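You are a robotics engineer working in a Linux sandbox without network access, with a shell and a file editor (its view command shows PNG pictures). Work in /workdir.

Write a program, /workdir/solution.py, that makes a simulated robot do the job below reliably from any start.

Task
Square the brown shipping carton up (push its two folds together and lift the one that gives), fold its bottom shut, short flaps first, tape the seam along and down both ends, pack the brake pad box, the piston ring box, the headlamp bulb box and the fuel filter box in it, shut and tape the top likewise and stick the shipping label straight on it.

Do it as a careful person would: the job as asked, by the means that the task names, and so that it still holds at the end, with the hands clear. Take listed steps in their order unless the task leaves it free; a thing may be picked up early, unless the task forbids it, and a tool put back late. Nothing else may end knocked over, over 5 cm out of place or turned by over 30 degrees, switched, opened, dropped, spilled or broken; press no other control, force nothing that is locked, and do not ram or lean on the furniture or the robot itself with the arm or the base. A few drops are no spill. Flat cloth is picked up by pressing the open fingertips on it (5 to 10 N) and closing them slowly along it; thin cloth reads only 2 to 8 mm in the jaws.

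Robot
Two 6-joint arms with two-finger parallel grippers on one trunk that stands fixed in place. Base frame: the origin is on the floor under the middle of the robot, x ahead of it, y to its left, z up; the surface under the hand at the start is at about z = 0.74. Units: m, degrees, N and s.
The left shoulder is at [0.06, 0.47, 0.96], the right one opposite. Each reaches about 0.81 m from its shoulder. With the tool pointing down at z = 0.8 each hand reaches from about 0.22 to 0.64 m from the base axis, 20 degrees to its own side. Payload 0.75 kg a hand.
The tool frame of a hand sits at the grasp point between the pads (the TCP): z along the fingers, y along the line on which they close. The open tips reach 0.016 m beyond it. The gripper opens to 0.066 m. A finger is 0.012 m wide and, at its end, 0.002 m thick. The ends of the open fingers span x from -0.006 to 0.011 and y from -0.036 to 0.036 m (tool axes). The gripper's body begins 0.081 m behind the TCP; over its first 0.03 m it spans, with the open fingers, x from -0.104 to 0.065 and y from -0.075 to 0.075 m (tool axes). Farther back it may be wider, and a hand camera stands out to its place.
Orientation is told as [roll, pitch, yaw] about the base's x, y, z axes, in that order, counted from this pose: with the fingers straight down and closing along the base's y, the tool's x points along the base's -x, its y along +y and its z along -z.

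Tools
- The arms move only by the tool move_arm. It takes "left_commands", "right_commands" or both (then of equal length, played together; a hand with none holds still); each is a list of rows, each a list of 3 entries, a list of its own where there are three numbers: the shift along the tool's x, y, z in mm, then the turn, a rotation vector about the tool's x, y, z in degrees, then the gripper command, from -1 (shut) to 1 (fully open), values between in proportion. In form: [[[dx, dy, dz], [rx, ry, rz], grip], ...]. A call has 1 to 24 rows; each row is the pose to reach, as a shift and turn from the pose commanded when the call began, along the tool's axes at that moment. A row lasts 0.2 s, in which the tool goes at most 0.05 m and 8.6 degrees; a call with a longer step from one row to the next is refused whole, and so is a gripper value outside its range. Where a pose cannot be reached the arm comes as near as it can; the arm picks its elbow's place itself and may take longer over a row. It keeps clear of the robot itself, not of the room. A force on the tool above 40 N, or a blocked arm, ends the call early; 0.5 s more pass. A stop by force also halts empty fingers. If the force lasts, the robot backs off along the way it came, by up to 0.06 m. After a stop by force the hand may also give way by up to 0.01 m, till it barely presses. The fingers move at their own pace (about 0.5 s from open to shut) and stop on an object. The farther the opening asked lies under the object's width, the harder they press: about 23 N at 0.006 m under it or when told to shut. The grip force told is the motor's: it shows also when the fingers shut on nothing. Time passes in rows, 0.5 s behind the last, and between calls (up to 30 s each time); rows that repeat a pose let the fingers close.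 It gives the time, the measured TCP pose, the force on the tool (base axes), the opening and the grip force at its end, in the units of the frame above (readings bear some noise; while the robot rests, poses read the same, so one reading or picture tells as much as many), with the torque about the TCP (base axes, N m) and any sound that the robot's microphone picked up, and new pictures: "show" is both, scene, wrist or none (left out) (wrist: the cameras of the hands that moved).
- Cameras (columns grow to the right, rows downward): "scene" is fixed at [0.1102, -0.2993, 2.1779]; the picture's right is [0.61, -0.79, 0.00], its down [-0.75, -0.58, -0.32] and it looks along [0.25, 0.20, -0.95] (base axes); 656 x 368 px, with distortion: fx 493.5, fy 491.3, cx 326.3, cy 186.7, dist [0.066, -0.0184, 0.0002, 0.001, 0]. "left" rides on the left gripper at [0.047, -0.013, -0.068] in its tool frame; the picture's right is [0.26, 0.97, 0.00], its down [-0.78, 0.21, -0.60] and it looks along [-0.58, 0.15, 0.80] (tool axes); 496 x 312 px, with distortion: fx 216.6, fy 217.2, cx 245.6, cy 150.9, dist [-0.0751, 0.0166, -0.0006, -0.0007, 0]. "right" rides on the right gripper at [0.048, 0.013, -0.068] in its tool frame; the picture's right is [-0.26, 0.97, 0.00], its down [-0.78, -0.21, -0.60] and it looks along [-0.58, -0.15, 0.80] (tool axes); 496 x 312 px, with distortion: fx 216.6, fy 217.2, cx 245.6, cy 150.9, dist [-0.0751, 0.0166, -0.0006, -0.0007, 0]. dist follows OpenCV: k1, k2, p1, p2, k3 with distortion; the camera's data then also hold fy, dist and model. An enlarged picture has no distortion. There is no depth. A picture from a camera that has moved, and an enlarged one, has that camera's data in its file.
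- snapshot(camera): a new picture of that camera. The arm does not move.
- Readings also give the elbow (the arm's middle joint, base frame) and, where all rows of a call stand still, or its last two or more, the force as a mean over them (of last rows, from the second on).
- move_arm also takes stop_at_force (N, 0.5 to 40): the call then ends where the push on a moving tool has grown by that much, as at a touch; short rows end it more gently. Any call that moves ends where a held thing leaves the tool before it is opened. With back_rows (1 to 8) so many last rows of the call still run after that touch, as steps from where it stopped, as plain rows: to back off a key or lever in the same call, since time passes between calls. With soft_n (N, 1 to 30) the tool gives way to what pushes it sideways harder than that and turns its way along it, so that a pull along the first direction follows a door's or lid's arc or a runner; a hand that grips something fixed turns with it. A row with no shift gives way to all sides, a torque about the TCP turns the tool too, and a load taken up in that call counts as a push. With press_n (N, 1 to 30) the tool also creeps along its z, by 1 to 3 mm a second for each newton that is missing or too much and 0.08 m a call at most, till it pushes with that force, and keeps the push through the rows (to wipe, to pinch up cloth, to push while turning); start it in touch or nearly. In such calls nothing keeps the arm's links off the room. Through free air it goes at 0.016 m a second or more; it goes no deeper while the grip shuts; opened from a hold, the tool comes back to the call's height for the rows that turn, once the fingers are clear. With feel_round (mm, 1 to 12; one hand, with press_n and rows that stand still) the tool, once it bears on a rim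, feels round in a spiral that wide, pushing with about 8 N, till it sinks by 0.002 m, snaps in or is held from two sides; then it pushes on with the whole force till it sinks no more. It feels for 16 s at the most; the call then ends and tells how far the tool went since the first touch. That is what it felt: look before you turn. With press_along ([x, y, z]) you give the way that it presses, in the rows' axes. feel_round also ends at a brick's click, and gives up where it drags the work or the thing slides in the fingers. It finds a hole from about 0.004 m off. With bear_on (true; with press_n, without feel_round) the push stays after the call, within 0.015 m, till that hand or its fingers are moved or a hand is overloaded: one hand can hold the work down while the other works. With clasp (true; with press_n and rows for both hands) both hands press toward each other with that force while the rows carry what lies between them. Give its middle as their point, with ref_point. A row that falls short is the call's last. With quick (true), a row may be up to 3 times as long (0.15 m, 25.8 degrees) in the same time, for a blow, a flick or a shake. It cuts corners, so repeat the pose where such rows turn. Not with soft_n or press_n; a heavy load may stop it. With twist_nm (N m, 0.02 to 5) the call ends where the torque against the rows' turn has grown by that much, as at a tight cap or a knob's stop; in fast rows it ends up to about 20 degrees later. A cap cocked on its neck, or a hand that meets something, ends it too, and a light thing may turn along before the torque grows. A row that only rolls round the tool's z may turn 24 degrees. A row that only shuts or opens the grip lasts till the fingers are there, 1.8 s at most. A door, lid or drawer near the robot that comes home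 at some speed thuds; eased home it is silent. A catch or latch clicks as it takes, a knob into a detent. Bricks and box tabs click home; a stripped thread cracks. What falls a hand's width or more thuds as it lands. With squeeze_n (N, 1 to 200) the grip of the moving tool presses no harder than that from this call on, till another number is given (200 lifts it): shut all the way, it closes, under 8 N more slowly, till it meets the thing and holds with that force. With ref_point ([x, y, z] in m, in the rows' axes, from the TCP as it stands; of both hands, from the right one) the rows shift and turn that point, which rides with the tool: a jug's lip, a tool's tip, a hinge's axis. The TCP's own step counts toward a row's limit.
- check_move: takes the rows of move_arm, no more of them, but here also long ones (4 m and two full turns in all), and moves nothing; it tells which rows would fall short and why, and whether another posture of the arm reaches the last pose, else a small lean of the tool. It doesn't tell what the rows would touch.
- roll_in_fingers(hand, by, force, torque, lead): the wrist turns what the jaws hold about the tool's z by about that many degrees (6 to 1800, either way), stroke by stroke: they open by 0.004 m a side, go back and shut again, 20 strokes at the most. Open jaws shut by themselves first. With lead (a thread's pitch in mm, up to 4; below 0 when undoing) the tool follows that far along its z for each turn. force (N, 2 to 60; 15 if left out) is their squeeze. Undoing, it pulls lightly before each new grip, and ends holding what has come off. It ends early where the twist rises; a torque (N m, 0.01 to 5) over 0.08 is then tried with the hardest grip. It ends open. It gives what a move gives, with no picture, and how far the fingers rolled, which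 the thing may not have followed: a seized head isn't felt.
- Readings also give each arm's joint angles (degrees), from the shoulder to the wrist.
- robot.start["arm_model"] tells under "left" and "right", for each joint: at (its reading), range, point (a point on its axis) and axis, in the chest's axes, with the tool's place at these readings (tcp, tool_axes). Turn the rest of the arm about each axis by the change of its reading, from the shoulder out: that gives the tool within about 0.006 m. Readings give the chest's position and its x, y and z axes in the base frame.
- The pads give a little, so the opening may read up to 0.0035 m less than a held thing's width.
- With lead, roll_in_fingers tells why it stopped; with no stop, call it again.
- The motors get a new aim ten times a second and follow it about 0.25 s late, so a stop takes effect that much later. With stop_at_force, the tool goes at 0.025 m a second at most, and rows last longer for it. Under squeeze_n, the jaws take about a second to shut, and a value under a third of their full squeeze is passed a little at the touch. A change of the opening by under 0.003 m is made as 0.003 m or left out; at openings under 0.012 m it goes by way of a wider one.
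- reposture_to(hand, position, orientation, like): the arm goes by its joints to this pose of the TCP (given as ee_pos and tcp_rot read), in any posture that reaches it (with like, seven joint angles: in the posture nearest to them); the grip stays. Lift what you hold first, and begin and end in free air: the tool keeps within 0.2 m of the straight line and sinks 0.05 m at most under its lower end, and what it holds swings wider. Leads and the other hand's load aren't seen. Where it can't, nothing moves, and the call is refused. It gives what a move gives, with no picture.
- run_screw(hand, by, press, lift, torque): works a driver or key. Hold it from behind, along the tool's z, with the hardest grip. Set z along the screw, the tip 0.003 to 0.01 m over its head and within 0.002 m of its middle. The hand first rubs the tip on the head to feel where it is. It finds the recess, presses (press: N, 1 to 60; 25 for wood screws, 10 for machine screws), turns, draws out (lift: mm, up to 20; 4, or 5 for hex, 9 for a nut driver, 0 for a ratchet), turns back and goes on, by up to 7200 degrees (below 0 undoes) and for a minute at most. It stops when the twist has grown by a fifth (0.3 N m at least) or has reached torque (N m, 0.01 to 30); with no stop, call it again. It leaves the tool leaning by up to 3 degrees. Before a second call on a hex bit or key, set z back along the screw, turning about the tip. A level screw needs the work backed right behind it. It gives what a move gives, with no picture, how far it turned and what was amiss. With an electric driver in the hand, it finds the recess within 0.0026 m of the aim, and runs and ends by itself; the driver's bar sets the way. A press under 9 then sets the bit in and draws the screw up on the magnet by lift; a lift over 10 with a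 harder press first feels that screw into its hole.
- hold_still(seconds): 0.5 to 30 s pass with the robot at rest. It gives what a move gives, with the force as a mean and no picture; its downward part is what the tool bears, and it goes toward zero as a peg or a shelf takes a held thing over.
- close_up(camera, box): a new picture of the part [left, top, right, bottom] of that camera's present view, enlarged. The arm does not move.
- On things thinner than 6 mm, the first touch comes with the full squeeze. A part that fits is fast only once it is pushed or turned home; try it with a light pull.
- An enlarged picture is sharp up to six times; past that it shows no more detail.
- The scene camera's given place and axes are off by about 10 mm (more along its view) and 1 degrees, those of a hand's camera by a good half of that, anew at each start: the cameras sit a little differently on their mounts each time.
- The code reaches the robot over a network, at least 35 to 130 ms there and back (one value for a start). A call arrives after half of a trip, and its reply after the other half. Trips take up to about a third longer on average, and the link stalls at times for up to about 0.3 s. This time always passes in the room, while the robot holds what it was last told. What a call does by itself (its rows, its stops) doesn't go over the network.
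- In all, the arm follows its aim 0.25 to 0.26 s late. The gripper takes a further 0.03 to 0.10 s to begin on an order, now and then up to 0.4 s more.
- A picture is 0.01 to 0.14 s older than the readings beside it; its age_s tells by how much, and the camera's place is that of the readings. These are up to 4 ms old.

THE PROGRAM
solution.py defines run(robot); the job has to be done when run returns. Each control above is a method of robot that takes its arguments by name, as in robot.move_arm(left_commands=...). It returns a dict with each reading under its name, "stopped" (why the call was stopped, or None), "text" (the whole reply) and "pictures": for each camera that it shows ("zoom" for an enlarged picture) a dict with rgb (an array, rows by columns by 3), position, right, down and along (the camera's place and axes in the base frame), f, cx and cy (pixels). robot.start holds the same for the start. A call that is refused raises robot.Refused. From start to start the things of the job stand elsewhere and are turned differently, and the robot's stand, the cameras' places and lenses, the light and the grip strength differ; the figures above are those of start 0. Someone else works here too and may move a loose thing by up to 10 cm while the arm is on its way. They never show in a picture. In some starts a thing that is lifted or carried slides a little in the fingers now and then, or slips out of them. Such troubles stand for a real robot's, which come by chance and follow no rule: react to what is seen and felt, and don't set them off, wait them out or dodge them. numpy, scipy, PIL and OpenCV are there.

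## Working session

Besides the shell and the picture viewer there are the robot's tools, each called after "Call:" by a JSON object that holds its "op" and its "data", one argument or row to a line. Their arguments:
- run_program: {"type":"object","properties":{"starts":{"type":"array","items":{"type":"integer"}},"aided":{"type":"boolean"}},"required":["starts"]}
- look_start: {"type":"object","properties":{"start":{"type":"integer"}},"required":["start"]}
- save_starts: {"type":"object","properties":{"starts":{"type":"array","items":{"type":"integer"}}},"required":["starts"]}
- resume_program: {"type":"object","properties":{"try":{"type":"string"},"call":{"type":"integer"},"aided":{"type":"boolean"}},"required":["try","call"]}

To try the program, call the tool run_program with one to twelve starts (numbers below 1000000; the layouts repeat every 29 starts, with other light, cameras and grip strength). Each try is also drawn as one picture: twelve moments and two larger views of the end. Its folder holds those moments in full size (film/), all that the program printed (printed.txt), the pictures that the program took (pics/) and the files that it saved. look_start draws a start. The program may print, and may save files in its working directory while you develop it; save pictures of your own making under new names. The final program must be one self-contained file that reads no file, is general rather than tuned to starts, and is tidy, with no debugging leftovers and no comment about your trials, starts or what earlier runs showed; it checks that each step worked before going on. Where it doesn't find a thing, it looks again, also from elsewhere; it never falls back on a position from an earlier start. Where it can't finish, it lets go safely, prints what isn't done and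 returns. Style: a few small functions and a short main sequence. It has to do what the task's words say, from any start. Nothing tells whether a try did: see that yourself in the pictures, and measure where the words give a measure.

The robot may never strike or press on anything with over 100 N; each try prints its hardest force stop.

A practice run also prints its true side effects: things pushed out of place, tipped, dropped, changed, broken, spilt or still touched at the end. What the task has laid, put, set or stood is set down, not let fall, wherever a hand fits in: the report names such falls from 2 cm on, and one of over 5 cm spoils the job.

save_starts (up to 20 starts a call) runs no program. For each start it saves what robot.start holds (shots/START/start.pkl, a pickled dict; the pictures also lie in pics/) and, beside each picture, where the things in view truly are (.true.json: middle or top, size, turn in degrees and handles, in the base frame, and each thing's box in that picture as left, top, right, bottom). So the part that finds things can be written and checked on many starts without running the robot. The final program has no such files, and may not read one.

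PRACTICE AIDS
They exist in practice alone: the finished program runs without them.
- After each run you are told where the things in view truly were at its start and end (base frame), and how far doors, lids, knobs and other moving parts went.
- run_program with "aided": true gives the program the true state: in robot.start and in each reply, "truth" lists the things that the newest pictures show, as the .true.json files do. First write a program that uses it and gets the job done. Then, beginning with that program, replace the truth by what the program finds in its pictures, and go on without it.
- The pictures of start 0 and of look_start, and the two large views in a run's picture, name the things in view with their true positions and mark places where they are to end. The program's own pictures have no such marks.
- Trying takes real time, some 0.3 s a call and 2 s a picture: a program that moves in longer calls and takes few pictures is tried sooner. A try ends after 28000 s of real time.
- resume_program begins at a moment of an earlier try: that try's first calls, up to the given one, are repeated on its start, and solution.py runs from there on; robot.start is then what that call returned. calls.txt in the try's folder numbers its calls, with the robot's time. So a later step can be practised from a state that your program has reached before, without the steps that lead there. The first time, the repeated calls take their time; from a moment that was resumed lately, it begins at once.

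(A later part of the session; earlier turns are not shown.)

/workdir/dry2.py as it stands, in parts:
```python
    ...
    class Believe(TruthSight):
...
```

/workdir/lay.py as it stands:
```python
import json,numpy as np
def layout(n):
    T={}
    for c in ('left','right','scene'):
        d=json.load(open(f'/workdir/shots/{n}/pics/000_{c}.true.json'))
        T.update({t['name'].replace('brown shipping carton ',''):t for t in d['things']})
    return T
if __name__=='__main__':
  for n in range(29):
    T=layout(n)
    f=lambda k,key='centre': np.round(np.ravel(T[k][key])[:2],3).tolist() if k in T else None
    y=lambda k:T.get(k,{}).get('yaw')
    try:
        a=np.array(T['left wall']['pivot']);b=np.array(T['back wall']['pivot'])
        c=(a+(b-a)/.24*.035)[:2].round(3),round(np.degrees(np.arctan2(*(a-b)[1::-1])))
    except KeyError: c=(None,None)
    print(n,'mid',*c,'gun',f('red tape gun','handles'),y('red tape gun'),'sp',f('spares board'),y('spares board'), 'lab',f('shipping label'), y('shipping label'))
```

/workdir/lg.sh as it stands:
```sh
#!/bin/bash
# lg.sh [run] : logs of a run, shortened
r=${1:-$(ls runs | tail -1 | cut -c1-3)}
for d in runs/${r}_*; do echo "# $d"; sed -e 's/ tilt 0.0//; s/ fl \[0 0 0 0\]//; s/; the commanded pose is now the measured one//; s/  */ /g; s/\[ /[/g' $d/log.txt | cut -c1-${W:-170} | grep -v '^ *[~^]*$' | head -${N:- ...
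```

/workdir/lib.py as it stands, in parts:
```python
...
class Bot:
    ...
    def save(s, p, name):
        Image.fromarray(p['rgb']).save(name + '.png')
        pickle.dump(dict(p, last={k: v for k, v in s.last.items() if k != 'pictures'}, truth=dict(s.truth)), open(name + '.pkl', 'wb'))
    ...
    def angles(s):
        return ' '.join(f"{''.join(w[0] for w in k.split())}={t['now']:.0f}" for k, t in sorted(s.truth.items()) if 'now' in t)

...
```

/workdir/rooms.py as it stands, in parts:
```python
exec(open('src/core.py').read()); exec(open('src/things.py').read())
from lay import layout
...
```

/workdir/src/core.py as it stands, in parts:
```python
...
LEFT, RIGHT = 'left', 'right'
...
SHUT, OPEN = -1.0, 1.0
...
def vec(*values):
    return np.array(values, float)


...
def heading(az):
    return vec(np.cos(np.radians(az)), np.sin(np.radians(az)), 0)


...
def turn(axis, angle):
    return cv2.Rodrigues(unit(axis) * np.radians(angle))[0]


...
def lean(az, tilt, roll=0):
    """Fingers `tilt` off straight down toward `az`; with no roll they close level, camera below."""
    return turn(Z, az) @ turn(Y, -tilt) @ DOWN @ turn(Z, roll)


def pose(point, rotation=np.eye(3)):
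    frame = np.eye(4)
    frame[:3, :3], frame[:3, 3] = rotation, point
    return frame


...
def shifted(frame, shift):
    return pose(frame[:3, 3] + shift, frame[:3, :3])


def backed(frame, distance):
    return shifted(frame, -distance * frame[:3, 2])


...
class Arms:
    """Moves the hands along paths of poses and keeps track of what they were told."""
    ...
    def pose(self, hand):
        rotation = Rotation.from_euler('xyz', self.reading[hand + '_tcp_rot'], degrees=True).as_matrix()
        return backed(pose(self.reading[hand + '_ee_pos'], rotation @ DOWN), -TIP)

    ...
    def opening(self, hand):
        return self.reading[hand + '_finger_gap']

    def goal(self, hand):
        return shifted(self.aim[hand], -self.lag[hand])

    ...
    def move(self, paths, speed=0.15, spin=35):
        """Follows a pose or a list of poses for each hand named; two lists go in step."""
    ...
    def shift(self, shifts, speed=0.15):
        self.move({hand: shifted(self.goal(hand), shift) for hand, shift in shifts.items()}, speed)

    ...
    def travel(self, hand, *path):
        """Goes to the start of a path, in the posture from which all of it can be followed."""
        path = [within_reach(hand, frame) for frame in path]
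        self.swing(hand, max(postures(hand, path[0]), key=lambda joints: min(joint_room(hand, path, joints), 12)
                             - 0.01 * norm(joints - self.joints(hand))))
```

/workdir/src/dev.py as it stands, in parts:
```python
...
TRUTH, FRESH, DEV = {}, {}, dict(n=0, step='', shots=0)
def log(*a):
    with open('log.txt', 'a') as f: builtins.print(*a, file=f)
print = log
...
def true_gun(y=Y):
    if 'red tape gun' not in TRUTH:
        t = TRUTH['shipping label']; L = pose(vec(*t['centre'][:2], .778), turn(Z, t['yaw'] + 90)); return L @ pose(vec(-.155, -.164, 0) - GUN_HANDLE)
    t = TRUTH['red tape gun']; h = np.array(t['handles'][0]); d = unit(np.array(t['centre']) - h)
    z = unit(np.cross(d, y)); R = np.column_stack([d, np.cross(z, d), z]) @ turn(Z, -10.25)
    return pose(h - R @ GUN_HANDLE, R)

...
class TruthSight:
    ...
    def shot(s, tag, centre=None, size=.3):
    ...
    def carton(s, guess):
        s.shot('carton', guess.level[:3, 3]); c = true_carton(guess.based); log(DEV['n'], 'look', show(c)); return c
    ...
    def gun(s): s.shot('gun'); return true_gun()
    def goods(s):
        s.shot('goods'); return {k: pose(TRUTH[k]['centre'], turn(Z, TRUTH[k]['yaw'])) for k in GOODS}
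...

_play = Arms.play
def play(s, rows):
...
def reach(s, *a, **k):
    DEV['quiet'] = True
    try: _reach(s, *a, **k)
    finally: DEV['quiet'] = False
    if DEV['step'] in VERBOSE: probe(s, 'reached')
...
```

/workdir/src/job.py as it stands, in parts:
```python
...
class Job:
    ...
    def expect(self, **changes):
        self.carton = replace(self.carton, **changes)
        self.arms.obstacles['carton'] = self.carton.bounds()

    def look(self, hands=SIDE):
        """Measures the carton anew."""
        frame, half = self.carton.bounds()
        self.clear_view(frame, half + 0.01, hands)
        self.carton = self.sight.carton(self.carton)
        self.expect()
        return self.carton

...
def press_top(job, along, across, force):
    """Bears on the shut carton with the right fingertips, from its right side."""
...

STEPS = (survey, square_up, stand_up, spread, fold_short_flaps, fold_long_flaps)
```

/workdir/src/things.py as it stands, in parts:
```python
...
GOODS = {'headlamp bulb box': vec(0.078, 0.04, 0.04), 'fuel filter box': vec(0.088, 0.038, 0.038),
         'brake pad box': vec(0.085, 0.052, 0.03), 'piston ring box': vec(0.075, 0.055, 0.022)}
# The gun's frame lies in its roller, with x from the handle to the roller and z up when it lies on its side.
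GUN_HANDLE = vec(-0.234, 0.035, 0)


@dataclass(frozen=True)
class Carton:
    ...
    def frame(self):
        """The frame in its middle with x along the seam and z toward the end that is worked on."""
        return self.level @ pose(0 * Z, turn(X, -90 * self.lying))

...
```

```bash
cd /workdir && ./lg.sh
```

```text
# runs/080_start17
== 3 spread call 53 t=84.0
55 look (0.393,0.021,0.876) az 44 sh 76 up tilt 0.2 fl [1 0 0 0]
 57 L [250 156 40] F[0 0 -2] g46 R [-264 -42 389] F[0 0 -2] g46 (0.393,0.021,0.876) az 44 sh 76 up tilt 0.2 fl [1 0 0 0]
 70 reached L [20 93 153] F[-1 0 -5] g46 R [-21 -90 158] F[-2 -1 -4] g46 (0.393,0.021,0.876) az 44 sh 76 up tilt 0.1 fl [1 0 -1 0]
 73 reached L [20 92 113] F[-1 -9 1] g46 R [-20 -90 111] F[11 0 2] g46 (0.393,0.021,0.876) az 44 sh 76 up tilt 0.1 fl [1 0 -1 0]
 75 L [16 87 113] F[-1 -8 0] g2 R [-16 -91 111] F[4 2 0] g2 (0.390,0.025,0.878) az 42 sh 79 up tilt 0.9 fl [1 0 -6 -3]
 77 L [-16 94 113] F[-1 -9 3] g2 R [14 -91 119] F[3 1 1] g3 (0.390,0.027,0.882) az 40 sh 100 up tilt 3.7 fl [1 0 -12 -4]
 79 L [-21 126 104] F[-2 -5 4] g3 R [15 -119 105] F[0 2 1] g3 (0.391,0.027,0.882) az 40 sh 100 up tilt 3.9 fl [1 0 -44 -35]
 81 L [-23 130 100] F[-2 -4 2] g3 R [15 -122 102] F[-2 3 -1] g3 (0.391,0.027,0.882) az 40 sh 100 up tilt 3.6 fl [1 0 -48 -40]
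 83 L [-23 130 100] F[-2 -6 2] g3 R [15 -122 101] F[-1 2 0] g3 (0.391,0.027,0.882) az 40 sh 100 up tilt 3.6 fl [1 0 -48 -40]
 85 L [-22 131 100] F[-2 -4 2] g2 R [14 -123 101] F[-1 2 0] g3 (0.391,0.027,0.882) az 40 sh 100 up tilt 3.6 fl [1 0 -48 -40]
 87 L [-23 130 100] F[-1 -4 2] g2 R [14 -123 101] F[-1 2 0] g3 (0.391,0.027,0.882) az 40 sh 100 up tilt 3.6 fl [1 0 -48 -40]
 89 L [-3 112 110] F[0 5 -3] g2 R [2 -117 100] F[2 1 -1] g2 (0.384,0.032,0.877) az 39 sh 91 up tilt 0.4 fl [1 0 -30 -27]
 91 L [-3 111 111] F[1 4 -2] g39 R [5 -121 103] F[-2 0 -2] g39 (0.383,0.031,0.876) az 39 sh 91 up fl [1 0 -26 -21]
 93 L [-4 143 165] F[0 0 -4] g39 R [-19 -154 156] F[1 0 -4] g39 (0.383,0.031,0.876) az 39 sh 91 up fl [1 0 -26 -21]
96 look (0.383,0.031,0.876) az 39 sh 91 up tilt 0.1 fl [1 0 -26 -21]
== 4 fold_short_flaps call 96 t=129.1
97 look (0.383,0.031,0.876) az 39 sh 91 up tilt 0.1 fl [1 0 -26 -21]
 99 L [-2 178 268] F[0 1 -4] g42 R [-23 -269 160] F[-3 0 0] g42 (0.383,0.031,0.876) az 39 sh 91 up tilt 0.1 fl [1 0 -26 -21]
 111 reached L [118 10 164] F[-2 6 -5] g42 R [-118 9 165] F[2 0 3] g42 (0.383,0.031,0.876) az 39 sh 91 up fl [1 0 -26 -21]
 116 reached L [118 7 115] F[3 -6 3] g42 R [-118 8 121] F[0 1 2] g42 (0.383,0.031,0.876) az 39 sh 91 up tilt 0.1 fl [1 0 -26 -21]
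 118 L [119 7 114] F[3 -7 2] g24 R [-118 8 121] F[0 1 3] g24 (0.383,0.031,0.876) az 39 sh 91 up tilt 0.1 fl [1 0 -26 -21]
 120 L [71 6 95] F[8 -6 21] g25 R [-52 8 80] F[-6 -2 4] g24 (0.386,0.033,0.876) az 38 sh 91 up tilt 0.1 fl [65 40 -26 -21]
 122 L [69 8 -2] F[-1 -5 4] g24 R [-71 6 1] F[-5 -1 0] g24 (0.383,0.028,0.876) az 38 sh 89 up tilt 0.1 fl [145 146 -26 -21]
 124 L [71 8 -2] F[-4 1 6] g24 R [-75 6 -4] F[14 3 6] g23 (0.383,0.027,0.877) az 38 sh 90 up tilt 0.1 fl [149 148 -26 -21]
 126 L [71 8 -3] F[-4 0 4] g24 R [-75 6 -4] F[9 2 4] g23 (0.383,0.027,0.876) az 38 sh 89 up tilt 0.1 fl [149 148 -26 -21]
 128 L [71 8 -3] F[-3 1 5] g24 R [-74 6 -4] F[10 2 4] g23 (0.383,0.027,0.876) az 38 sh 89 up tilt 0.1 fl [149 148 -26 -21]
 130 L [71 8 -3] F[-4 1 6] g24 R [-75 6 -4] F[9 2 3] g23 (0.383,0.027,0.876) az 38 sh 89 up tilt 0.1 fl [149 148 -26 -21]
 132 L [47 11 46] F[-3 10 -2] g24 R [-46 5 35] F[1 1 -3] g24 (0.382,0.028,0.876) az 38 sh 88 up tilt 0.1 fl [106 95 -26 -21]
 134 L [47 9 170] F[-1 7 -4] g24 R [-41 6 174] F[-7 -3 -3] g24 (0.382,0.028,0.876) az 38 sh 88 up tilt 0.1 fl [90 89 -26 -21]
138 look (0.382,0.028,0.876) az 38 sh 88 up tilt 0.1 fl [90 89 -26 -21]
== 5 fold_long_flaps call 138 t=175.7
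139 look (0.382,0.028,0.876) az 38 sh 88 up tilt 0.1 fl [90 89 -26 -21]
 141 L [18 151 460] F[-2 2 -6] g0 R [-5 -220 180] F[1 0 1] g0 (0.382,0.028,0.876) az 38 sh 88 up tilt 0.1 fl [90 89 -26 -21]
 152 reached L [2 149 138] F[-1 -2 3] g0 R [9 -148 138] F[2 0 2] g0 (0.382,0.028,0.876) az 38 sh 88 up fl [90 89 -26 -21]
 155 reached L [1 147 88] F[-1 -2 2] g0 R [10 -148 89] F[2 -1 3] g0 (0.382,0.028,0.876) az 38 sh 88 up fl [90 89 -26 -21]
 157 L [-5 80 103] F[-1 9 -1] g0 R [8 -88 93] F[8 -5 -2] g0 (0.390,0.029,0.877) az 38 sh 88 up fl [90 89 3 10]
 159 L [-7 38 62] F[0 6 12] g0 R [11 -47 62] F[4 -4 10] g0 (0.392,0.027,0.876) az 38 sh 88 up tilt 0.1 fl [90 90 80 90]
 161 L [-8 37 61] F[-1 3 16] g0 R [10 -46 56] F[2 -2 12] g0 (0.392,0.027,0.876) az 38 sh 88 up tilt 0.1 fl [90 90 90 90]
 163 L [-8 37 61] F[-1 5 18] g0 R [10 -46 55] F[1 -3 12] g0 (0.392,0.027,0.876) az 38 sh 88 up tilt 0.1 fl [90 90 90 90]
 165 L [-8 37 61] F[0 4 17] g0 R [10 -46 55] F[2 -3 12] g0 (0.392,0.027,0.876) az 38 sh 88 up tilt 0.1 fl [90 90 90 90]
 167 L [-8 38 61] F[0 6 15] g0 R [33 -29 72] F[-9 -3 1] g0 (0.393,0.027,0.876) az 38 sh 88 up fl [90 90 72 90]
 169 L [-7 38 61] F[-1 7 14] g0 R [35 -31 73] F[-3 -3 2] g65 (0.392,0.027,0.876) az 38 sh 88 up tilt 0.1 fl [90 90 75 90]
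 174 reached L [-8 38 61] F[0 6 16] g0 R [63 8 66] F[2 -1 0] g66 (0.393,0.027,0.876) az 38 sh 88 up tilt 0.1 fl [90 90 83 90]
 176 L [-7 37 62] F[0 5 15] g0 R [59 11 55] F[0 -1 17] g65 (0.393,0.027,0.876) az 38 sh 88 up tilt 0.1 fl [90 90 90 90]
 178 L [-7 37 62] F[0 5 16] g0 R [59 11 55] F[-1 -2 21] g65 (0.393,0.027,0.876) az 38 sh 88 up tilt 0.1 fl [90 90 90 90]
 180 L [-4 113 141] F[0 -6 1] g0 R [59 11 55] F[1 0 19] g65 (0.391,0.029,0.876) az 38 sh 88 up tilt 0.1 fl [90 90 90 90]
182 look (0.391,0.029,0.876) az 38 sh 88 up tilt 0.1 fl [90 90 90 90]
== end call 182 t 219.1
```

```bash
cd /workdir && python3 - <<'E'
t=open('src/things.py').read()
t=t.replace('''GUN_HANDLE = vec(-0.234, 0.035, 0)
''','''GUN_HANDLE = vec(-0.234, 0.035, 0)
GUN_GRIP = pose(vec(-0.184, 0.035, -0.018), lean(0, 10, 180))
GUN_HELD = pose(vec(-0.183, 0.035, -0.02), lean(0, 49, 180))  # lifted, it swings until the handle rests on the hand
''')
open('src/things.py','w').write(t)
j=open('src/job.py').read()
j=j[:j.index('STEPS = (')]
j+='''class Gun:
    """The tape gun in the left hand, steered by its roller along the carton's seam."""

    def __init__(self, job):
        self.job, self.arms, self.held = job, job.arms, GUN_HELD

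    def at(self, along, up, tilt, across=0.0, side=0.0):
        """The hand's pose with the handle tilted forward and to the side by these angles."""
        upright = np.column_stack([-Z, -X, Y])
        return self.job.carton.frame @ pose(vec(along, across, up), turn(Y, tilt) @ upright @ turn(Y, side)) @ self.held

    def roll(self, *places, speed=0.05):
        """Gives whether tape was heard to come off."""
        self.arms.heard = ''
        self.arms.move({LEFT: [self.at(*place) for place in places]}, speed, 15)
        return 'rip' in self.arms.heard

    def way_from_home(self):
        grip, up = self.job.gun_home @ GUN_GRIP, 0.9 - self.job.carton.frame[2, 3]
        return [shifted(grip, 0.1 * Z), pose(vec(*grip[:2, 3], 1.03), lean(0, 0, 180)),
                self.at(0, up, -5, 0.2), self.at(-0.18, up, -5, 0.13), self.at(-0.18, up, -5)]

    def take(self):
        arms, grip = self.arms, self.job.gun_home @ GUN_GRIP
        arms.grip({LEFT: OPEN}, 1)
        arms.travel(LEFT, shifted(grip, 0.12 * Z), grip, *self.way_from_home())
        arms.reach({LEFT: shifted(grip, 0.05 * Z)})
        arms.reach({LEFT: grip}, 0.06)
        arms.grip({LEFT: SHUT}, 5)
        arms.move({LEFT: self.way_from_home()}, 0.12)

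    def measure(self):
        self.held = inv(self.job.sight.held_gun(self.arms.pose(LEFT) @ inv(self.held))) @ self.arms.pose(LEFT)

    def put_back(self):
        arms, grip = self.arms, self.job.gun_home @ GUN_GRIP
        way = self.way_from_home()
        arms.move({LEFT: way[2::-1]}, 0.12)
        arms.reach({LEFT: shifted(grip, 0.004 * Z)}, 0.06)
        arms.grip({LEFT: 0.4})
        arms.move({LEFT: shifted(grip, 0.15 * Z)})


def tape_seam(job):
    gun, arms = Gun(job), job.arms
    gun.take()
    arms.reach({LEFT: gun.at(-0.165, -0.003, -10)})
    gun.measure()
    log(gun.held, arms.lag)
    arms.reach({LEFT: gun.at(-0.15, -0.003, -10)})
    gun.roll((-0.137, -0.003, -10), (-0.083, 0.011, -27))
    gun.roll((-0.083, 0.05, -27), (-0.1, 0.075, -20))
    gun.roll((-0.11, 0.055, -5), (-0.125, 0.052, 0), (-0.04, 0.052, 0))
    arms.shift({RIGHT: 0.04 * Z})
    arms.grip({RIGHT: SHUT}, 1)
    arms.move({RIGHT: shifted(arms.goal(RIGHT), -0.07 * heading(job.carton.az + 90))})
    press_top(job, -0.05, -0.06, 16)
    gun.roll((0, 0.05, 10), (0.1, 0.05, 10), (0.145, 0.052, 12, -0.008, 3))
    gun.roll(*[(*place, -0.016, 8) for place in ((0.15, 0.072, 35), (0.145, 0.062, 56), (0.115, 0.062, 62), (0.1, 0.07, 64),
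                                                 (0.092, 0.074, 65), (0.092, 0.046, 65), (0.092, 0.117, 65), (0.12, 0.122, 30))])
    gun.roll((0.17, 0.1, 20))
    arms.move({LEFT: [gun.at(0.17, 0.14, 15, 0.03), gun.at(0.1, 0.11, 10, 0.17)]})
    arms.move({RIGHT: backed(arms.goal(RIGHT), 0.1)})
    gun.put_back()
    job.look()


STEPS = (survey, square_up, stand_up, spread, fold_short_flaps, fold_long_flaps, tape_seam)
'''
open('src/job.py','w').write(j)
d=open('src/dev.py').read()
d=d.replace('''    def goods(s):''','''    def held_gun(s, guess): s.shot('held', guess[:3, 3] + .1 * Z); return true_gun(guess[:3, 1])
    def goods(s):''')
d=d.replace('''_play = Arms.play''','''def gun_extra(arms, c):
    if arms.opening(LEFT) > .05 or arms.opening(LEFT) < .01 or 'red tape gun' not in FRESH: return ''
    G = inv(c.frame) @ true_gun(-arms.pose(LEFT)[:3, 1]); x = G[:3, 0]; H = inv(true_gun(-arms.pose(LEFT)[:3, 1])) @ arms.pose(LEFT)
    h = ''.join(w[0] for w in arms.heard.split() if w.strip(',.;') in ('rip', 'snap'))
    return f'GUN {(G[:3, 3] * 1000).round().astype(int)} lean {np.degrees(np.arctan2(-x[0], -x[2])):.0f} side {np.degrees(np.arcsin(-x[1])):.0f} piv {np.degrees(np.arctan2(H[0, 2], -H[2, 2])):.0f} tw {np.degrees(np.arcsin(H[1, 2])):.0f} {h}'
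DEV['extra'] = gun_extra

_play = Arms.play''')
open('src/dev.py','w').write(d)
E
grep -n "def layout" -A12 lay.py; cat > dryhooks.py <<'E'
Believe.goods = lambda s: {k: pose(T[k]['centre'], turn(Z, T[k]['yaw'])) if k in T else pose(vec(.45, -.4, .76)) for k in GOODS}
Believe.held_gun = lambda s, guess: guess
E
./b.py -r 80 6 -v tape_seam -c 5 && python3 dry2.py 0 3 7 17 23 2>&1 | cut -c1-520
```

```text
2:def layout(n):
3-    T={}
4-    for c in ('left','right','scene'):
5-        d=json.load(open(f'/workdir/shots/{n}/pics/000_{c}.true.json'))
6-        T.update({t['name'].replace('brown shipping carton ',''):t for t in d['things']})
7-    return T
8-if __name__=='__main__':
9-  for n in range(29):
10-    T=layout(n)
11-    f=lambda k,key='centre': np.round(np.ravel(T[k][key])[:2],3).tolist() if k in T else None
12-    y=lambda k:T.get(k,{}).get('yaw')
13-    try:
14-        a=np.array(T['left wall']['pivot']);b=np.array(T['back wall']['pivot'])
resume 080_start17 call 182
0 {'x': 0.39, 'y': 0.023, 'az': 41.437} end call 130 t 224 PRINT Trying again to square the carton up: a fingertip slipped off its fold PRINT Trying again to square the carton up: a fingertip slipped off its fold PRINT Trying again to square the carton up: a fingertip slipped off its fold
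3 {'x': 0.39, 'y': 0.02, 'az': 41.224} end call 133 t 184 PRINT Trying again to square the carton up: a fingertip slipped off its fold PRINT Trying again to square the carton up: a fingertip slipped off its fold PRINT Trying again to square the carton up: a fingertip slipped off its fold
     square_up: l hits gun -2
7 {'x': 0.386, 'y': 0.012, 'az': 40.452} end call 139 t 211 PRINT Trying again to square the carton up: a fingertip slipped off its fold PRINT Trying again to square the carton up: a fingertip slipped off its fold PRINT Trying again to square the carton up: a fingertip slipped off its fold
     square_up: l leans 11, r hits brake  13, l hits gun -2
17 {'x': 0.389, 'y': 0.025, 'az': 41.476} end call 130 t 221 PRINT Trying again to square the carton up: a fingertip slipped off its fold PRINT Trying again to square the carton up: a fingertip slipped off its fold PRINT Trying again to square the carton up: a fingertip slipped off its fold
     square_up: l hits handle 2, l hits gun -5
23 {'x': 0.39, 'y': 0.028, 'az': 41.745} end call 139 t 211 PRINT Trying again to square the carton up: a fingertip slipped off its fold PRINT Trying again to square the carton up: a fingertip slipped off its fold PRINT Trying again to square the carton up: a fingertip slipped off its fold
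     square_up: r hits headla 0
```

```bash
cd /workdir && cat >> dryhooks.py <<'E'
g['squeeze_open'] = lambda job, *a: job.expect(shear=90, y=job.carton.y - .02)
E
python3 dry2.py 2>&1 | cut -c1-420 | awk 'NR%2==1{printf "%s ", substr($0,1,44)} NR%2==0{print}' | sed 's/  */ /g' | head -40
```

```text
0 {'x': 0.39, 'y': 0.023, 'az': 41.437} end [ 0. -1. 0. 0.035]
 [ 0.755 0. -0.656 -0.02 ] [ 0. 0. 0. 1. ]] {'left': array([-0. , 0. , 0.001]), 'right': array([ 0. , -0. , 0.006])}
 fold_short_flaps: l leans 12 | tape_sea 1 {'x': 0.39, 'y': 0.023, 'az': 41.456} end call 88 t 185 [[ 0.656 0. 0.755 -0.183]
 [ 0. -1. -0. 0.035] [ 0.755 0. -0.656 -0.02 ]
 [ 0. 0. 0. 1. ]] {'left': arr fold_short_flaps: l leans 12 | tape_seam: l hits handle 3, l leans 4
2 {'x': 0.39, 'y': 0.023, 'az': 41.457} end [ 0. -1. 0. 0.035]
 [ 0.755 0. -0.656 -0.02 ] [ 0. 0. 0. 1. ]] {'left': array([-0. , -0. , 0.001]), 'right': array([-0. , -0. , 0.006])}
 square_up: l leans 11 | fold_short_flap 3 {'x': 0.39, 'y': 0.02, 'az': 41.224} end call 87 t 181 [[ 0.656 0. 0.755 -0.183]
 [ 0. -1. -0. 0.035] [ 0.755 0. -0.656 -0.02 ]
 [ 0. 0. 0. 1. ]] {'left': arr fold_short_flaps: l leans 13 | tape_seam: l hits handle 3, l leans 5
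4 {'x': 0.39, 'y': 0.023, 'az': 41.437} end [ 0. -1. -0. 0.035]
 [ 0.755 0. -0.656 -0.02 ] [ 0. 0. 0. 1. ]] {'left': array([0. , 0. , 0.001]), 'right': array([0. , 0. , 0.006])}
 fold_short_flaps: l leans 12 | tape_sea 5 {'x': 0.39, 'y': 0.023, 'az': 41.444} end call 94 t 210 [[ 0.656 0. 0.755 -0.183]
 [ 0. -1. 0. 0.035] [ 0.755 0. -0.656 -0.02 ]
 [ 0. 0. 0. 1. ]] {'left': arr fold_short_flaps: l leans 12 | tape_seam: l hits handle 3, l leans 4
6 {'x': 0.388, 'y': 0.025, 'az': 41.39} end [ 0. -1. 0. 0.035]
 [ 0.755 0. -0.656 -0.02 ] [ 0. 0. 0. 1. ]] {'left': array([-0. , 0. , 0.001]), 'right': array([0. , 0. , 0.006])}
 fold_short_flaps: l leans 11 | tape_sea 7 {'x': 0.386, 'y': 0.012, 'az': 40.452} end call 96 t 203 [[ 0.656 0. 0.755 -0.183]
 [ 0. -1. 0. 0.035] [ 0.755 0. -0.656 -0.02 ]
 [ 0. 0. 0. 1. ]] {'left': arr square_up: l leans 11 | fold_short_flaps: l leans 13 | tape_seam: l hits handle 3, l leans 5
8 {'x': 0.415, 'y': 0.043, 'az': 44.735} end [ 0. -1. -0. 0.035]
 [ 0.755 -0. -0.656 -0.02 ] [ 0. 0. 0. 1. ]] {'left': array([ 0. , -0. , 0.001]), 'right': array([-0. , -0. , 0.006])}
 fold_short_flaps: l leans 12 | fold_lon 9 {'x': 0.39, 'y': 0.023, 'az': 41.457} end call 95 t 199 [[ 0.656 0. 0.755 -0.183]
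 [-0. -1. 0. 0.035] [ 0.755 0. -0.656 -0.02 ]
 [ 0. 0. 0. 1. ]] {'left': arr fold_short_flaps: l leans 12 | tape_seam: l hits handle 3, l leans 4
10 {'x': 0.39, 'y': 0.015, 'az': 40.923} end [ 0. -1. 0. 0.035]
 [ 0.755 0. -0.656 -0.02 ] [ 0. 0. 0. 1. ]] {'left': array([-0. , 0. , 0.001]), 'right': array([ 0. , -0. , 0.006])}
 fold_short_flaps: l leans 14 | tape_sea 11 {'x': 0.39, 'y': 0.043, 'az': 42.698} end call 92 t 198 [[ 0.656 0. 0.755 -0.183]
 [ 0. -1. -0. 0.035] [ 0.755 0. -0.656 -0.02 ]
 [ 0. 0. 0. 1. ]] {'left': arr fold_short_flaps: l leans 8 | fold_long_flaps: r leans 3 | tape_seam: l hits handle 3
12 {'x': 0.39, 'y': 0.025, 'az': 41.529} end [ 0. -1. -0. 0.035]
 [ 0.755 0. -0.656 -0.02 ] [ 0. 0. 0. 1. ]] {'left': array([-0. , -0. , 0.001]), 'right': array([ 0. , -0. , 0.006])}
 fold_short_flaps: l leans 12 | tape_sea 13 {'x': 0.39, 'y': -0.026, 'az': 38.637} end call 87 t 181 [[ 0.656 0. 0.755 -0.183]
 [ 0. -1. 0. 0.035] [ 0.755 0. -0.656 -0.02 ]
 [ 0. 0. 0. 1. ]] {'left': arr fold_short_flaps: l leans 21 | tape_seam: l hits handle 3, l leans 12
14 {'x': 0.39, 'y': 0.012, 'az': 40.78} end [ 0. -1. -0. 0.035]
 [ 0.755 0. -0.656 -0.02 ] [ 0. 0. 0. 1. ]] {'left': array([0. , 0. , 0.001]), 'right': array([0. , 0. , 0.006])}
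 fold_short_flaps: l leans 14 | tape_sea 15 {'x': 0.39, 'y': -0.039, 'az': 37.962} end call 98 t 227 [[ 0.656 0. 0.755 -0.183]
 [ 0. -1. 0. 0.035] [ 0.755 0. -0.656 -0.02 ]
 [ 0. 0. 0. 1. ]] {'left': arr survey: l leans 5 | square_up: l leans 11 | stand_up: l leans 3 | fold_short_flaps: l leans 24 | tape_seam: l hits handle 3, l leans 15
```

Call:
{"op": "resume_program", "data": {
  "try": "080_start17",
  "call": 182,
  "aided": true
}}

```text
start 17: the program ran to its end; ended at 343 s after 147 calls; force stops 0; side effects: none; picture: runs/081_start17/film.png
truly, at the start (base frame, m): brake pad box middle [0.406, -0.43, 0.764], turned 56.0 degrees; brown shipping carton inside top [0.426, 0.155, 0.828], turned -94.0 degrees; piston ring box middle [0.492, -0.48, 0.76], turned 63.0 degrees; headlamp bulb box middle [0.481, -0.3, 0.769], turned 61.0 degrees; fuel filter box middle [0.568, -0.35, 0.768], turned 58.0 degrees; shipping label middle [0.539, 0.524, 0.824], turned -90.0 degrees; brown shipping carton back bottom flap middle [0.364, -0.011, 0.752], turned to 0.0 degrees (shut 90.0, open 0.0); brown shipping carton front bottom flap middle [0.377, 0.159, 0.742], turned to 0.0 degrees (shut 90.0, open 0.0); brown shipping carton left bottom flap middle [0.383, 0.193, 0.749], turned to 0.0 degrees (shut 90.0, open 0.0); brown shipping carton back wall middle [0.458, -0.018, 0.752], turned to 178.0 degrees (shut 90.0, open 0.0); brown shipping carton left wall middle [0.473, 0.187, 0.749], turned to 2.0 degrees (shut 90.0, open 0.0); brown shipping carton back top flap middle [0.551, -0.024, 0.752], turned to 0.0 degrees (shut 90.0, open 0.0); spares board middle [0.492, -0.381, 0.75], turned -30.0 degrees; brown shipping carton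 left top flap middle [0.562, 0.18, 0.749], turned to 0.0 degrees (shut 90.0, open 0.0); brown shipping carton front top flap middle [0.564, 0.145, 0.742], turned to 0.0 degrees (shut 90.0, open 0.0)
truly, at the end (base frame, m): brown shipping carton middle [0.391, 0.047, 0.876], turned -155.0 degrees; brake pad box middle [0.406, -0.43, 0.764], turned 56.0 degrees; brown shipping carton inside top [0.427, -0.031, 0.921], turned -155.0 degrees; piston ring box middle [0.492, -0.48, 0.76], turned 63.0 degrees; headlamp bulb box middle [0.481, -0.3, 0.769], turned 61.0 degrees; fuel filter box middle [0.568, -0.35, 0.768], turned 58.0 degrees; shipping label middle [0.539, 0.524, 0.824], turned -90.0 degrees; brown shipping carton back bottom flap middle [0.44, -0.073, 0.927], turned to 90.3 degrees (shut 90.0, open 0.0); brown shipping carton back wall middle [0.458, -0.113, 0.876], turned to 92.1 degrees (shut 90.0, open 0.0); red tape gun middle [0.483, 0.377, 0.778], turned -2.0 degrees; brown shipping carton right bottom flap middle [0.354, -0.067, 0.923], turned to 90.0 degrees (shut 90.0, open 0.0); tape board middle [0.479, 0.442, 0.75], turned -90.0 degrees; brown shipping carton right wall middle [0.314, -0.084, 0.876], turned to 87.9 degrees (shut 90.0, open 0.0); brown shipping carton left bottom flap middle [0.495, 0.002, 0.923], turned to 90.1 degrees (shut 90.0, open 0.0); brown shipping carton front bottom flap middle [0.409, 0.008, 0.927], turned to 90.0 degrees (shut 90.0, open 0.0); brown shipping carton back top flap middle [0.458, -0.112, 0.783], turned to 1.1 degrees (shut 90.0, open 0.0)
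truly, parts that move: brown shipping carton back bottom flap turns from 90 (shut) to 0 (open) degrees: 0 at the start, -48.3 to 90.3 on the way, 90.3 at the end; brown shipping carton front bottom flap turns from 90 (shut) to 0 (open) degrees: 0 at the start, -40.4 to 90.3 on the way, 90 at the end; brown shipping carton left bottom flap turns from 90 (shut) to 0 (open) degrees: 0 at the start, 0 to 148.1 on the way, 90.1 at the end; brown shipping carton back wall turns from 90 (shut) to 0 (open) degrees: 178 at the start, 79.9 to 178 on the way, 92.1 at the end; brown shipping carton left wall turns from 90 (shut) to 0 (open) degrees: 2 at the start, 2 to 100.1 on the way, 87.9 at the end; brown shipping carton back top flap turns from 90 (shut) to 0 (open) degrees: 0 at the start, -0.2 to 4.1 on the way, 1.1 at the end; brown shipping carton left top flap turns from 90 (shut) to 0 (open) degrees: 0 at the start, 0 to 0 on the way, -0 at the end; brown shipping carton front top flap turns from 90 (shut) to 0 (open) degrees: 0 at the start, -2 to 1.7 on the way, 0.7 at the end
```

```bash
cd /workdir && W=200 ./lg.sh | sed 's/ fl \[90 90 90 90\]//; s/ up tilt 0.1//; s/ sh 8[89]//'
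```

```text
# runs/081_start17
== 6 tape_seam call 183 t=219.2
 185 L [-1 144 251] F[-1 -2 -2] g66 R [59 11 55] F[0 -1 20] g65 (0.391,0.029,0.876) az 38 
 195 reached L [238 232 -66] F[1 -2 2] g66 R [59 11 55] F[0 -2 18] g65 (0.391,0.029,0.876) az 38 
 198 reached L [238 233 -115] F[1 -2 2] g66 R [59 11 55] F[-1 -1 19] g65 (0.391,0.029,0.876) az 38 
 200 L [238 234 -116] F[0 1 3] g22 R [59 11 55] F[0 1 18] g65 (0.391,0.029,0.876) az 38 GUN [361 92 -98] lean -90 side 39 piv 10 tw 0 
 202 L [233 245 -33] F[-1 0 -9] g22 R [59 11 55] F[-1 -1 19] g65 (0.391,0.029,0.876) az 38 GUN [345 110 -95] lean -59 side 35 piv 33 tw 1 
 204 L [235 243 74] F[0 0 -8] g22 R [59 11 55] F[0 -2 20] g65 (0.391,0.029,0.876) az 38 GUN [332 113 -17] lean -46 side 32 piv 37 tw 1 
 206 L [211 234 148] F[5 -7 -2] g22 R [59 11 55] F[-1 -1 20] g65 (0.391,0.029,0.876) az 38 GUN [321 125 45] lean -44 side 24 piv 38 tw 1 
 208 L [135 221 163] F[3 -6 -1] g22 R [59 11 55] F[0 -1 19] g65 (0.391,0.029,0.876) az 38 GUN [273 173 47] lean -41 side 6 piv 37 tw 1 
 210 L [58 207 178] F[2 -6 -1] g22 R [59 11 55] F[-1 -1 20] g65 (0.391,0.029,0.876) az 38 GUN [184 223 39] lean -31 side -9 piv 36 tw 0 
 212 L [-19 193 190] F[-1 -6 -1] g22 R [59 11 55] F[0 -1 18] g65 (0.391,0.029,0.876) az 38 GUN [63 256 27] lean -14 side -16 piv 34 tw 0 
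 214 L [-108 167 194] F[3 5 -7] g22 R [59 11 55] F[0 -1 18] g65 (0.391,0.029,0.876) az 38 GUN [-45 237 22] lean -7 side -16 piv 33 tw 1 
 216 L [-207 129 194] F[4 4 -7] g22 R [59 11 55] F[-1 0 19] g65 (0.390,0.029,0.876) az 38 GUN [-140 198 23] lean -8 side -16 piv 33 tw 1 
 218 L [-228 34 193] F[5 8 -8] g22 R [59 11 55] F[-1 1 20] g65 (0.390,0.029,0.876) az 38 GUN [-162 103 21] lean -8 side -16 piv 33 tw 1 
 220 L [-229 -10 192] F[6 10 -9] g22 R [59 11 55] F[0 0 19] g65 (0.390,0.029,0.876) az 38 GUN [-163 60 21] lean -8 side -16 piv 33 tw 1 
 225 reached L [-231 -19 171] F[7 11 -8] g22 R [59 11 55] F[0 0 18] g65 (0.390,0.029,0.876) az 38 GUN [-149 50 6] lean -13 side -16 piv 33 tw 1 
[[0.835 0.032 0.549 -0.192]
 [0.027 -0.999 0.018 0.043]
 [0.549 -0. -0.836 -0.017]
 [0. 0. 0. 1. ]] {'left': array([0.004, -0. , 0.007]), 'right': array([-0.015, 0.008, 0.006])}
 231 reached L [-226 -17 176] F[0 -1 -8] g22 R [59 11 55] F[-1 -1 18] g65 (0.390,0.029,0.876) az 38 GUN [-142 5 -2] lean -12 side -1 piv 34 tw 1 
 233 L [-226 -10 187] F[-4 -1 -4] g22 R [59 11 55] F[1 0 18] g65 (0.390,0.029,0.876) az 38 GUN [-134 5 11] lean -15 side 0 piv 34 tw 0 
 NOTE 234 heard: rip
 235 L [-230 -6 181] F[1 5 -5] g23 R [59 11 55] F[2 0 18] g65 (0.390,0.029,0.876) az 38 GUN [-135 10 5] lean -15 side 0 piv 34 tw -3 r
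 NOTE 236 heard: rip
 237 L [-229 -9 218] F[-1 3 -8] g23 R [59 11 55] F[-1 -1 18] g65 (0.390,0.029,0.876) az 38 GUN [-134 8 42] lean -16 side -0 piv 34 tw -3 r
 239 L [-216 -17 240] F[-1 -2 -8] g22 R [59 10 55] F[-2 -1 19] g65 (0.390,0.030,0.876) az 38 GUN [-105 -4 69] lean -19 side 1 piv 36 tw 0 r
 241 L [-169 -20 253] F[-5 -9 2] g22 R [59 10 55] F[-1 -1 19] g65 (0.390,0.030,0.876) az 38 GUN [-107 -6 65] lean -6 side 1 piv 36 tw 0 
 243 L [-140 -21 257] F[-4 -10 2] g22 R [59 10 55] F[0 0 19] g65 (0.390,0.030,0.876) az 38 GUN [-96 -10 64] lean -0 side 2 piv 36 tw 0 
 245 L [-93 -20 257] F[-3 -10 1] g22 R [59 10 55] F[0 -1 18] g65 (0.390,0.030,0.876) az 38 GUN [-50 -6 64] lean 0 side 1 piv 36 tw 1 
 247 L [-84 -21 257] F[-3 -9 2] g22 R [59 10 55] F[0 0 19] g65 (0.390,0.030,0.876) az 38 GUN [-42 -8 65] lean 0 side 2 piv 36 tw 0 
 NOTE 248 heard: snap, rip
 249 L [-79 -20 257] F[-4 -9 0] g22 R [54 10 58] F[-11 -2 -1] g66 (0.389,0.026,0.876) az 38 GUN [-37 -7 65] lean 0 side 2 piv 36 tw 0 sr
 251 L [-79 -19 257] F[-1 -8 0] g22 R [54 10 56] F[-12 -1 -2] g0 (0.389,0.026,0.876) az 38 GUN [-37 -7 65] lean 0 side 2 piv 36 tw 0 sr
 253 L [-96 6 256] F[0 -8 -1] g22 R [42 16 54] F[10 5 4] g0 (0.423,-0.004,0.876) az 26 GUN [-46 -16 68] lean -3 side 15 piv 49 tw 1 sr
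 NOTE 254 heard: rip
 NOTE 255 heard: rip
 259 reached L [-105 7 260] F[-1 -4 -1] g22 R [-54 -22 75] F[1 -1 -3] g0 (0.428,-0.008,0.876) az 22 GUN [-67 4 67] lean -0 side 10 piv 44 tw 0 sr
 261 L [-95 8 260] F[0 -4 -3] g22 R [-58 -25 56] F[3 0 7] g0 (0.428,-0.008,0.876) az 22 GUN [-55 6 67] lean -1 side 9 piv 44 tw -0 sr
 263 L [-95 5 259] F[0 -4 -3] g22 R [-58 -26 56] F[-2 -2 22] g0 (0.427,-0.005,0.876) az 22 GUN [-56 3 66] lean -1 side 9 piv 44 tw -0 sr
 NOTE 264 heard: rip
 265 L [-50 16 260] F[1 -10 3] g22 R [-58 -26 55] F[-3 -1 23] g0 (0.427,-0.005,0.876) az 22 GUN [-31 9 66] lean 5 side 11 piv 44 tw -0 r
 267 L [-5 30 260] F[2 -4 -3] g22 R [-58 -26 55] F[-3 -2 21] g0 (0.427,-0.005,0.876) az 22 GUN [1 19 67] lean 8 side 12 piv 44 tw -0 r
 NOTE 268 heard: snap
 269 L [38 47 263] F[-4 7 -8] g22 R [-58 -26 55] F[-2 -1 22] g0 (0.427,-0.005,0.876) az 22 GUN [43 34 72] lean 9 side 12 piv 44 tw -0 s
 271 L [81 60 263] F[-3 4 -5] g22 R [-58 -26 55] F[-2 -1 23] g0 (0.427,-0.005,0.876) az 22 GUN [83 42 73] lean 9 side 14 piv 45 tw -1 s
 273 L [122 72 264] F[-5 6 -7] g22 R [-58 -26 55] F[-2 -1 22] g0 (0.427,-0.005,0.876) az 22 GUN [121 47 76] lean 10 side 16 piv 44 tw -1 s
 275 L [166 90 267] F[-6 5 -7] g22 R [-58 -26 55] F[-3 -2 22] g0 (0.427,-0.005,0.876) az 22 GUN [133 44 89] lean 21 side 22 piv 45 tw -0 
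 277 L [208 105 261] F[-7 5 -7] g22 R [-58 -26 56] F[-2 -1 22] g0 (0.427,-0.005,0.876) az 22 GUN [141 42 102] lean 33 side 28 piv 45 tw -0 
 279 L [240 113 230] F[-8 5 -6] g22 R [-58 -26 56] F[-2 -1 21] g0 (0.427,-0.005,0.876) az 22 GUN [140 39 96] lean 47 side 31 piv 45 tw -0 
 281 L [240 112 203] F[5 -3 -2] g22 R [-58 -26 56] F[-1 -1 21] g0 (0.427,-0.005,0.876) az 22 GUN [117 33 95] lean 60 side 33 piv 45 tw -0 
 283 L [224 107 183] F[7 -4 -4] g22 R [-58 -26 56] F[-2 0 23] g0 (0.427,-0.005,0.876) az 22 GUN [96 26 84] lean 63 side 33 piv 45 tw -0 
 285 L [225 106 196] F[1 -1 -8] g22 R [-58 -26 56] F[-3 0 21] g0 (0.427,-0.005,0.876) az 22 GUN [97 27 97] lean 63 side 33 piv 45 tw 0 
 287 L [222 104 238] F[1 -1 -8] g22 R [-58 -26 56] F[-2 1 22] g0 (0.427,-0.005,0.876) az 22 GUN [94 28 134] lean 61 side 32 piv 44 tw 0 
 289 L [195 96 270] F[3 0 -7] g22 R [-58 -26 56] F[-2 -1 22] g0 (0.427,-0.005,0.876) az 22 GUN [96 30 130] lean 46 side 29 piv 44 tw 0 
 291 L [168 87 303] F[3 -2 -6] g22 R [-58 -26 56] F[-1 -1 22] g0 (0.427,-0.005,0.876) az 22 GUN [108 31 135] lean 30 side 26 piv 45 tw 0 
 293 L [162 85 308] F[3 -1 -7] g22 R [-58 -26 56] F[-1 -1 21] g0 (0.427,-0.005,0.876) az 22 GUN [110 33 136] lean 27 side 25 piv 44 tw 0 
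 295 L [178 86 311] F[-8 8 -9] g22 R [-58 -26 56] F[-3 -1 21] g0 (0.427,-0.005,0.876) az 22 GUN [150 61 126] lean 18 side 16 piv 44 tw 0 
 297 L [93 161 334] F[6 -5 1] g22 R [-58 -26 56] F[-2 0 23] g0 (0.427,-0.005,0.876) az 22 GUN [85 145 144] lean 12 side 13 piv 44 tw -0 
 299 L [31 216 323] F[5 -4 0] g22 R [-58 -26 55] F[-2 0 22] g0 (0.427,-0.005,0.876) az 22 GUN [30 201 132] lean 9 side 13 piv 44 tw -0 
 301 L [56 239 322] F[5 -4 1] g22 R [-69 -63 94] F[2 1 -3] g0 (0.424,-0.033,0.876) az 25 GUN [57 224 132] lean 9 side 13 piv 44 tw 0 
 303 L [-44 238 264] F[1 -5 0] g22 R [-70 -63 95] F[1 -1 -3] g0 (0.424,-0.033,0.876) az 25 GUN [-6 235 73] lean -1 side 9 piv 43 tw 1 
 305 L [-74 248 222] F[-1 -5 -4] g22 R [-70 -63 95] F[1 0 -2] g0 (0.424,-0.033,0.876) az 25 GUN [-6 253 39] lean -9 side 5 piv 43 tw 0 
 307 L [-7 282 209] F[-4 3 -7] g22 R [-70 -63 95] F[1 0 -3] g0 (0.424,-0.033,0.876) az 25 GUN [89 271 46] lean -19 side 3 piv 45 tw -0 
 309 L [62 308 196] F[-4 4 -7] g22 R [-69 -63 96] F[2 1 -3] g0 (0.424,-0.033,0.876) az 25 GUN [180 266 54] lean -29 side 6 piv 46 tw 1 
 311 L [132 335 182] F[-4 5 -8] g22 R [-69 -63 96] F[1 1 -2] g0 (0.424,-0.033,0.876) az 25 GUN [247 257 54] lean -36 side 14 piv 47 tw 2 
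 313 L [177 352 130] F[4 -4 -2] g22 R [-69 -63 97] F[2 1 -2] g0 (0.424,-0.033,0.876) az 25 GUN [287 255 10] lean -41 side 19 piv 47 tw 2 
 315 L [176 352 27] F[1 -1 -1] g22 R [-69 -63 97] F[2 0 -1] g0 (0.424,-0.033,0.876) az 25 GUN [299 252 -76] lean -48 side 21 piv 47 tw 1 
 317 L [174 351 9] F[1 -1 -2] g22 R [-69 -63 97] F[1 0 -2] g0 (0.424,-0.033,0.876) az 25 GUN [300 251 -92] lean -49 side 21 piv 47 tw 1 
 323 reached L [174 351 -111] F[1 -2 2] g22 R [-69 -63 98] F[2 0 -1] g0 (0.424,-0.033,0.876) az 25 up GUN [328 237 -98] lean -89 side 27 piv 11 tw 0 
```

```bash
cd /workdir && ls runs/081*/pics | tail -5; ls runs/081*/film; python3 -c "
from PIL import Image
import glob
ims=[]
for n in (247,263,329):
    f=sorted(glob.glob('/workdir/runs/081_start17/pics/*scene.png'))
    f=min(f,key=lambda s:abs(int(s.split('/')[-1].split('_')[0])-(n-182)))
    print(f); ims.append(Image.open(f).crop((215,95,395,275)).resize((450,450),Image.BICUBIC))
M=Image.new('RGB',(1350,450))
for k,i in enumerate(ims): M.paste(i,(450*k,0))
M.save('v/a.png')"
```

```text
361_scene.png
363_scene.json
363_scene.png
365_scene.json
365_scene.png
00_84s.png
01_176s.png
02_239s.png
03_262s.png
04_284s.png
05_294s.png
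06_308s.png
07_317s.png
08_326s.png
09_331s.png
10_339s.png
11_343s.png
/workdir/runs/081_start17/pics/217_scene.png
/workdir/runs/081_start17/pics/217_scene.png
/workdir/runs/081_start17/pics/217_scene.png
```

View /workdir/v/a.png

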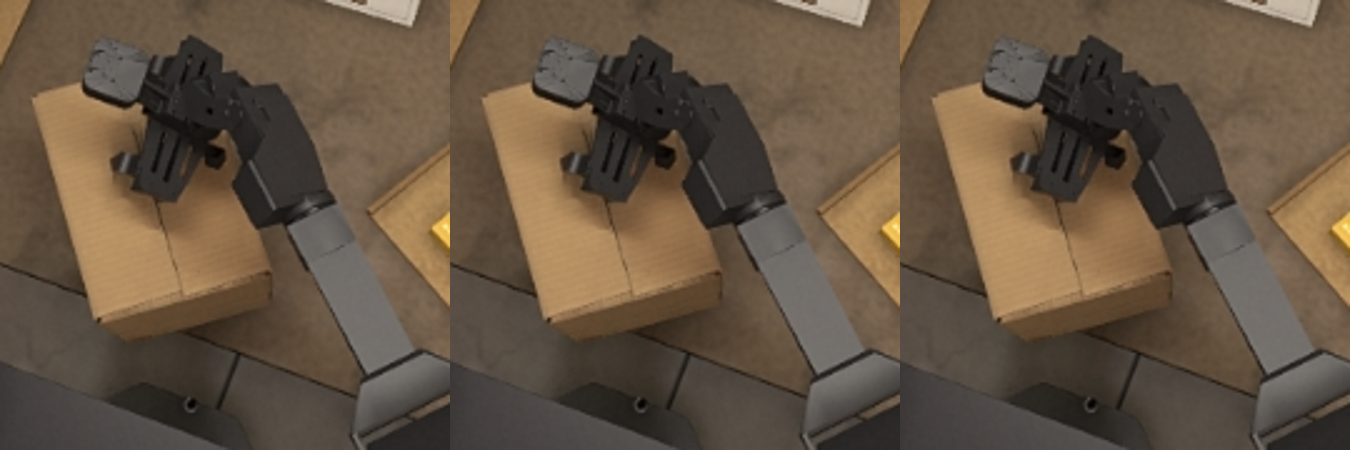

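```bash
cd /workdir && python3 -c "
from PIL import Image
ims=[]
for n in (277,281,365):
    ims.append(Image.open(f'/workdir/runs/081_start17/pics/{n}_scene.png').crop((215,110,395,290)).resize((450,450),Image.BICUBIC))
M=Image.new('RGB',(1350,450))
for k,i in enumerate(ims): M.paste(i,(450*k,0))
M.save('v/a.png')" || ls runs/081*/pics | grep png | tr '\n' ' '
```

```text
(no output)
```

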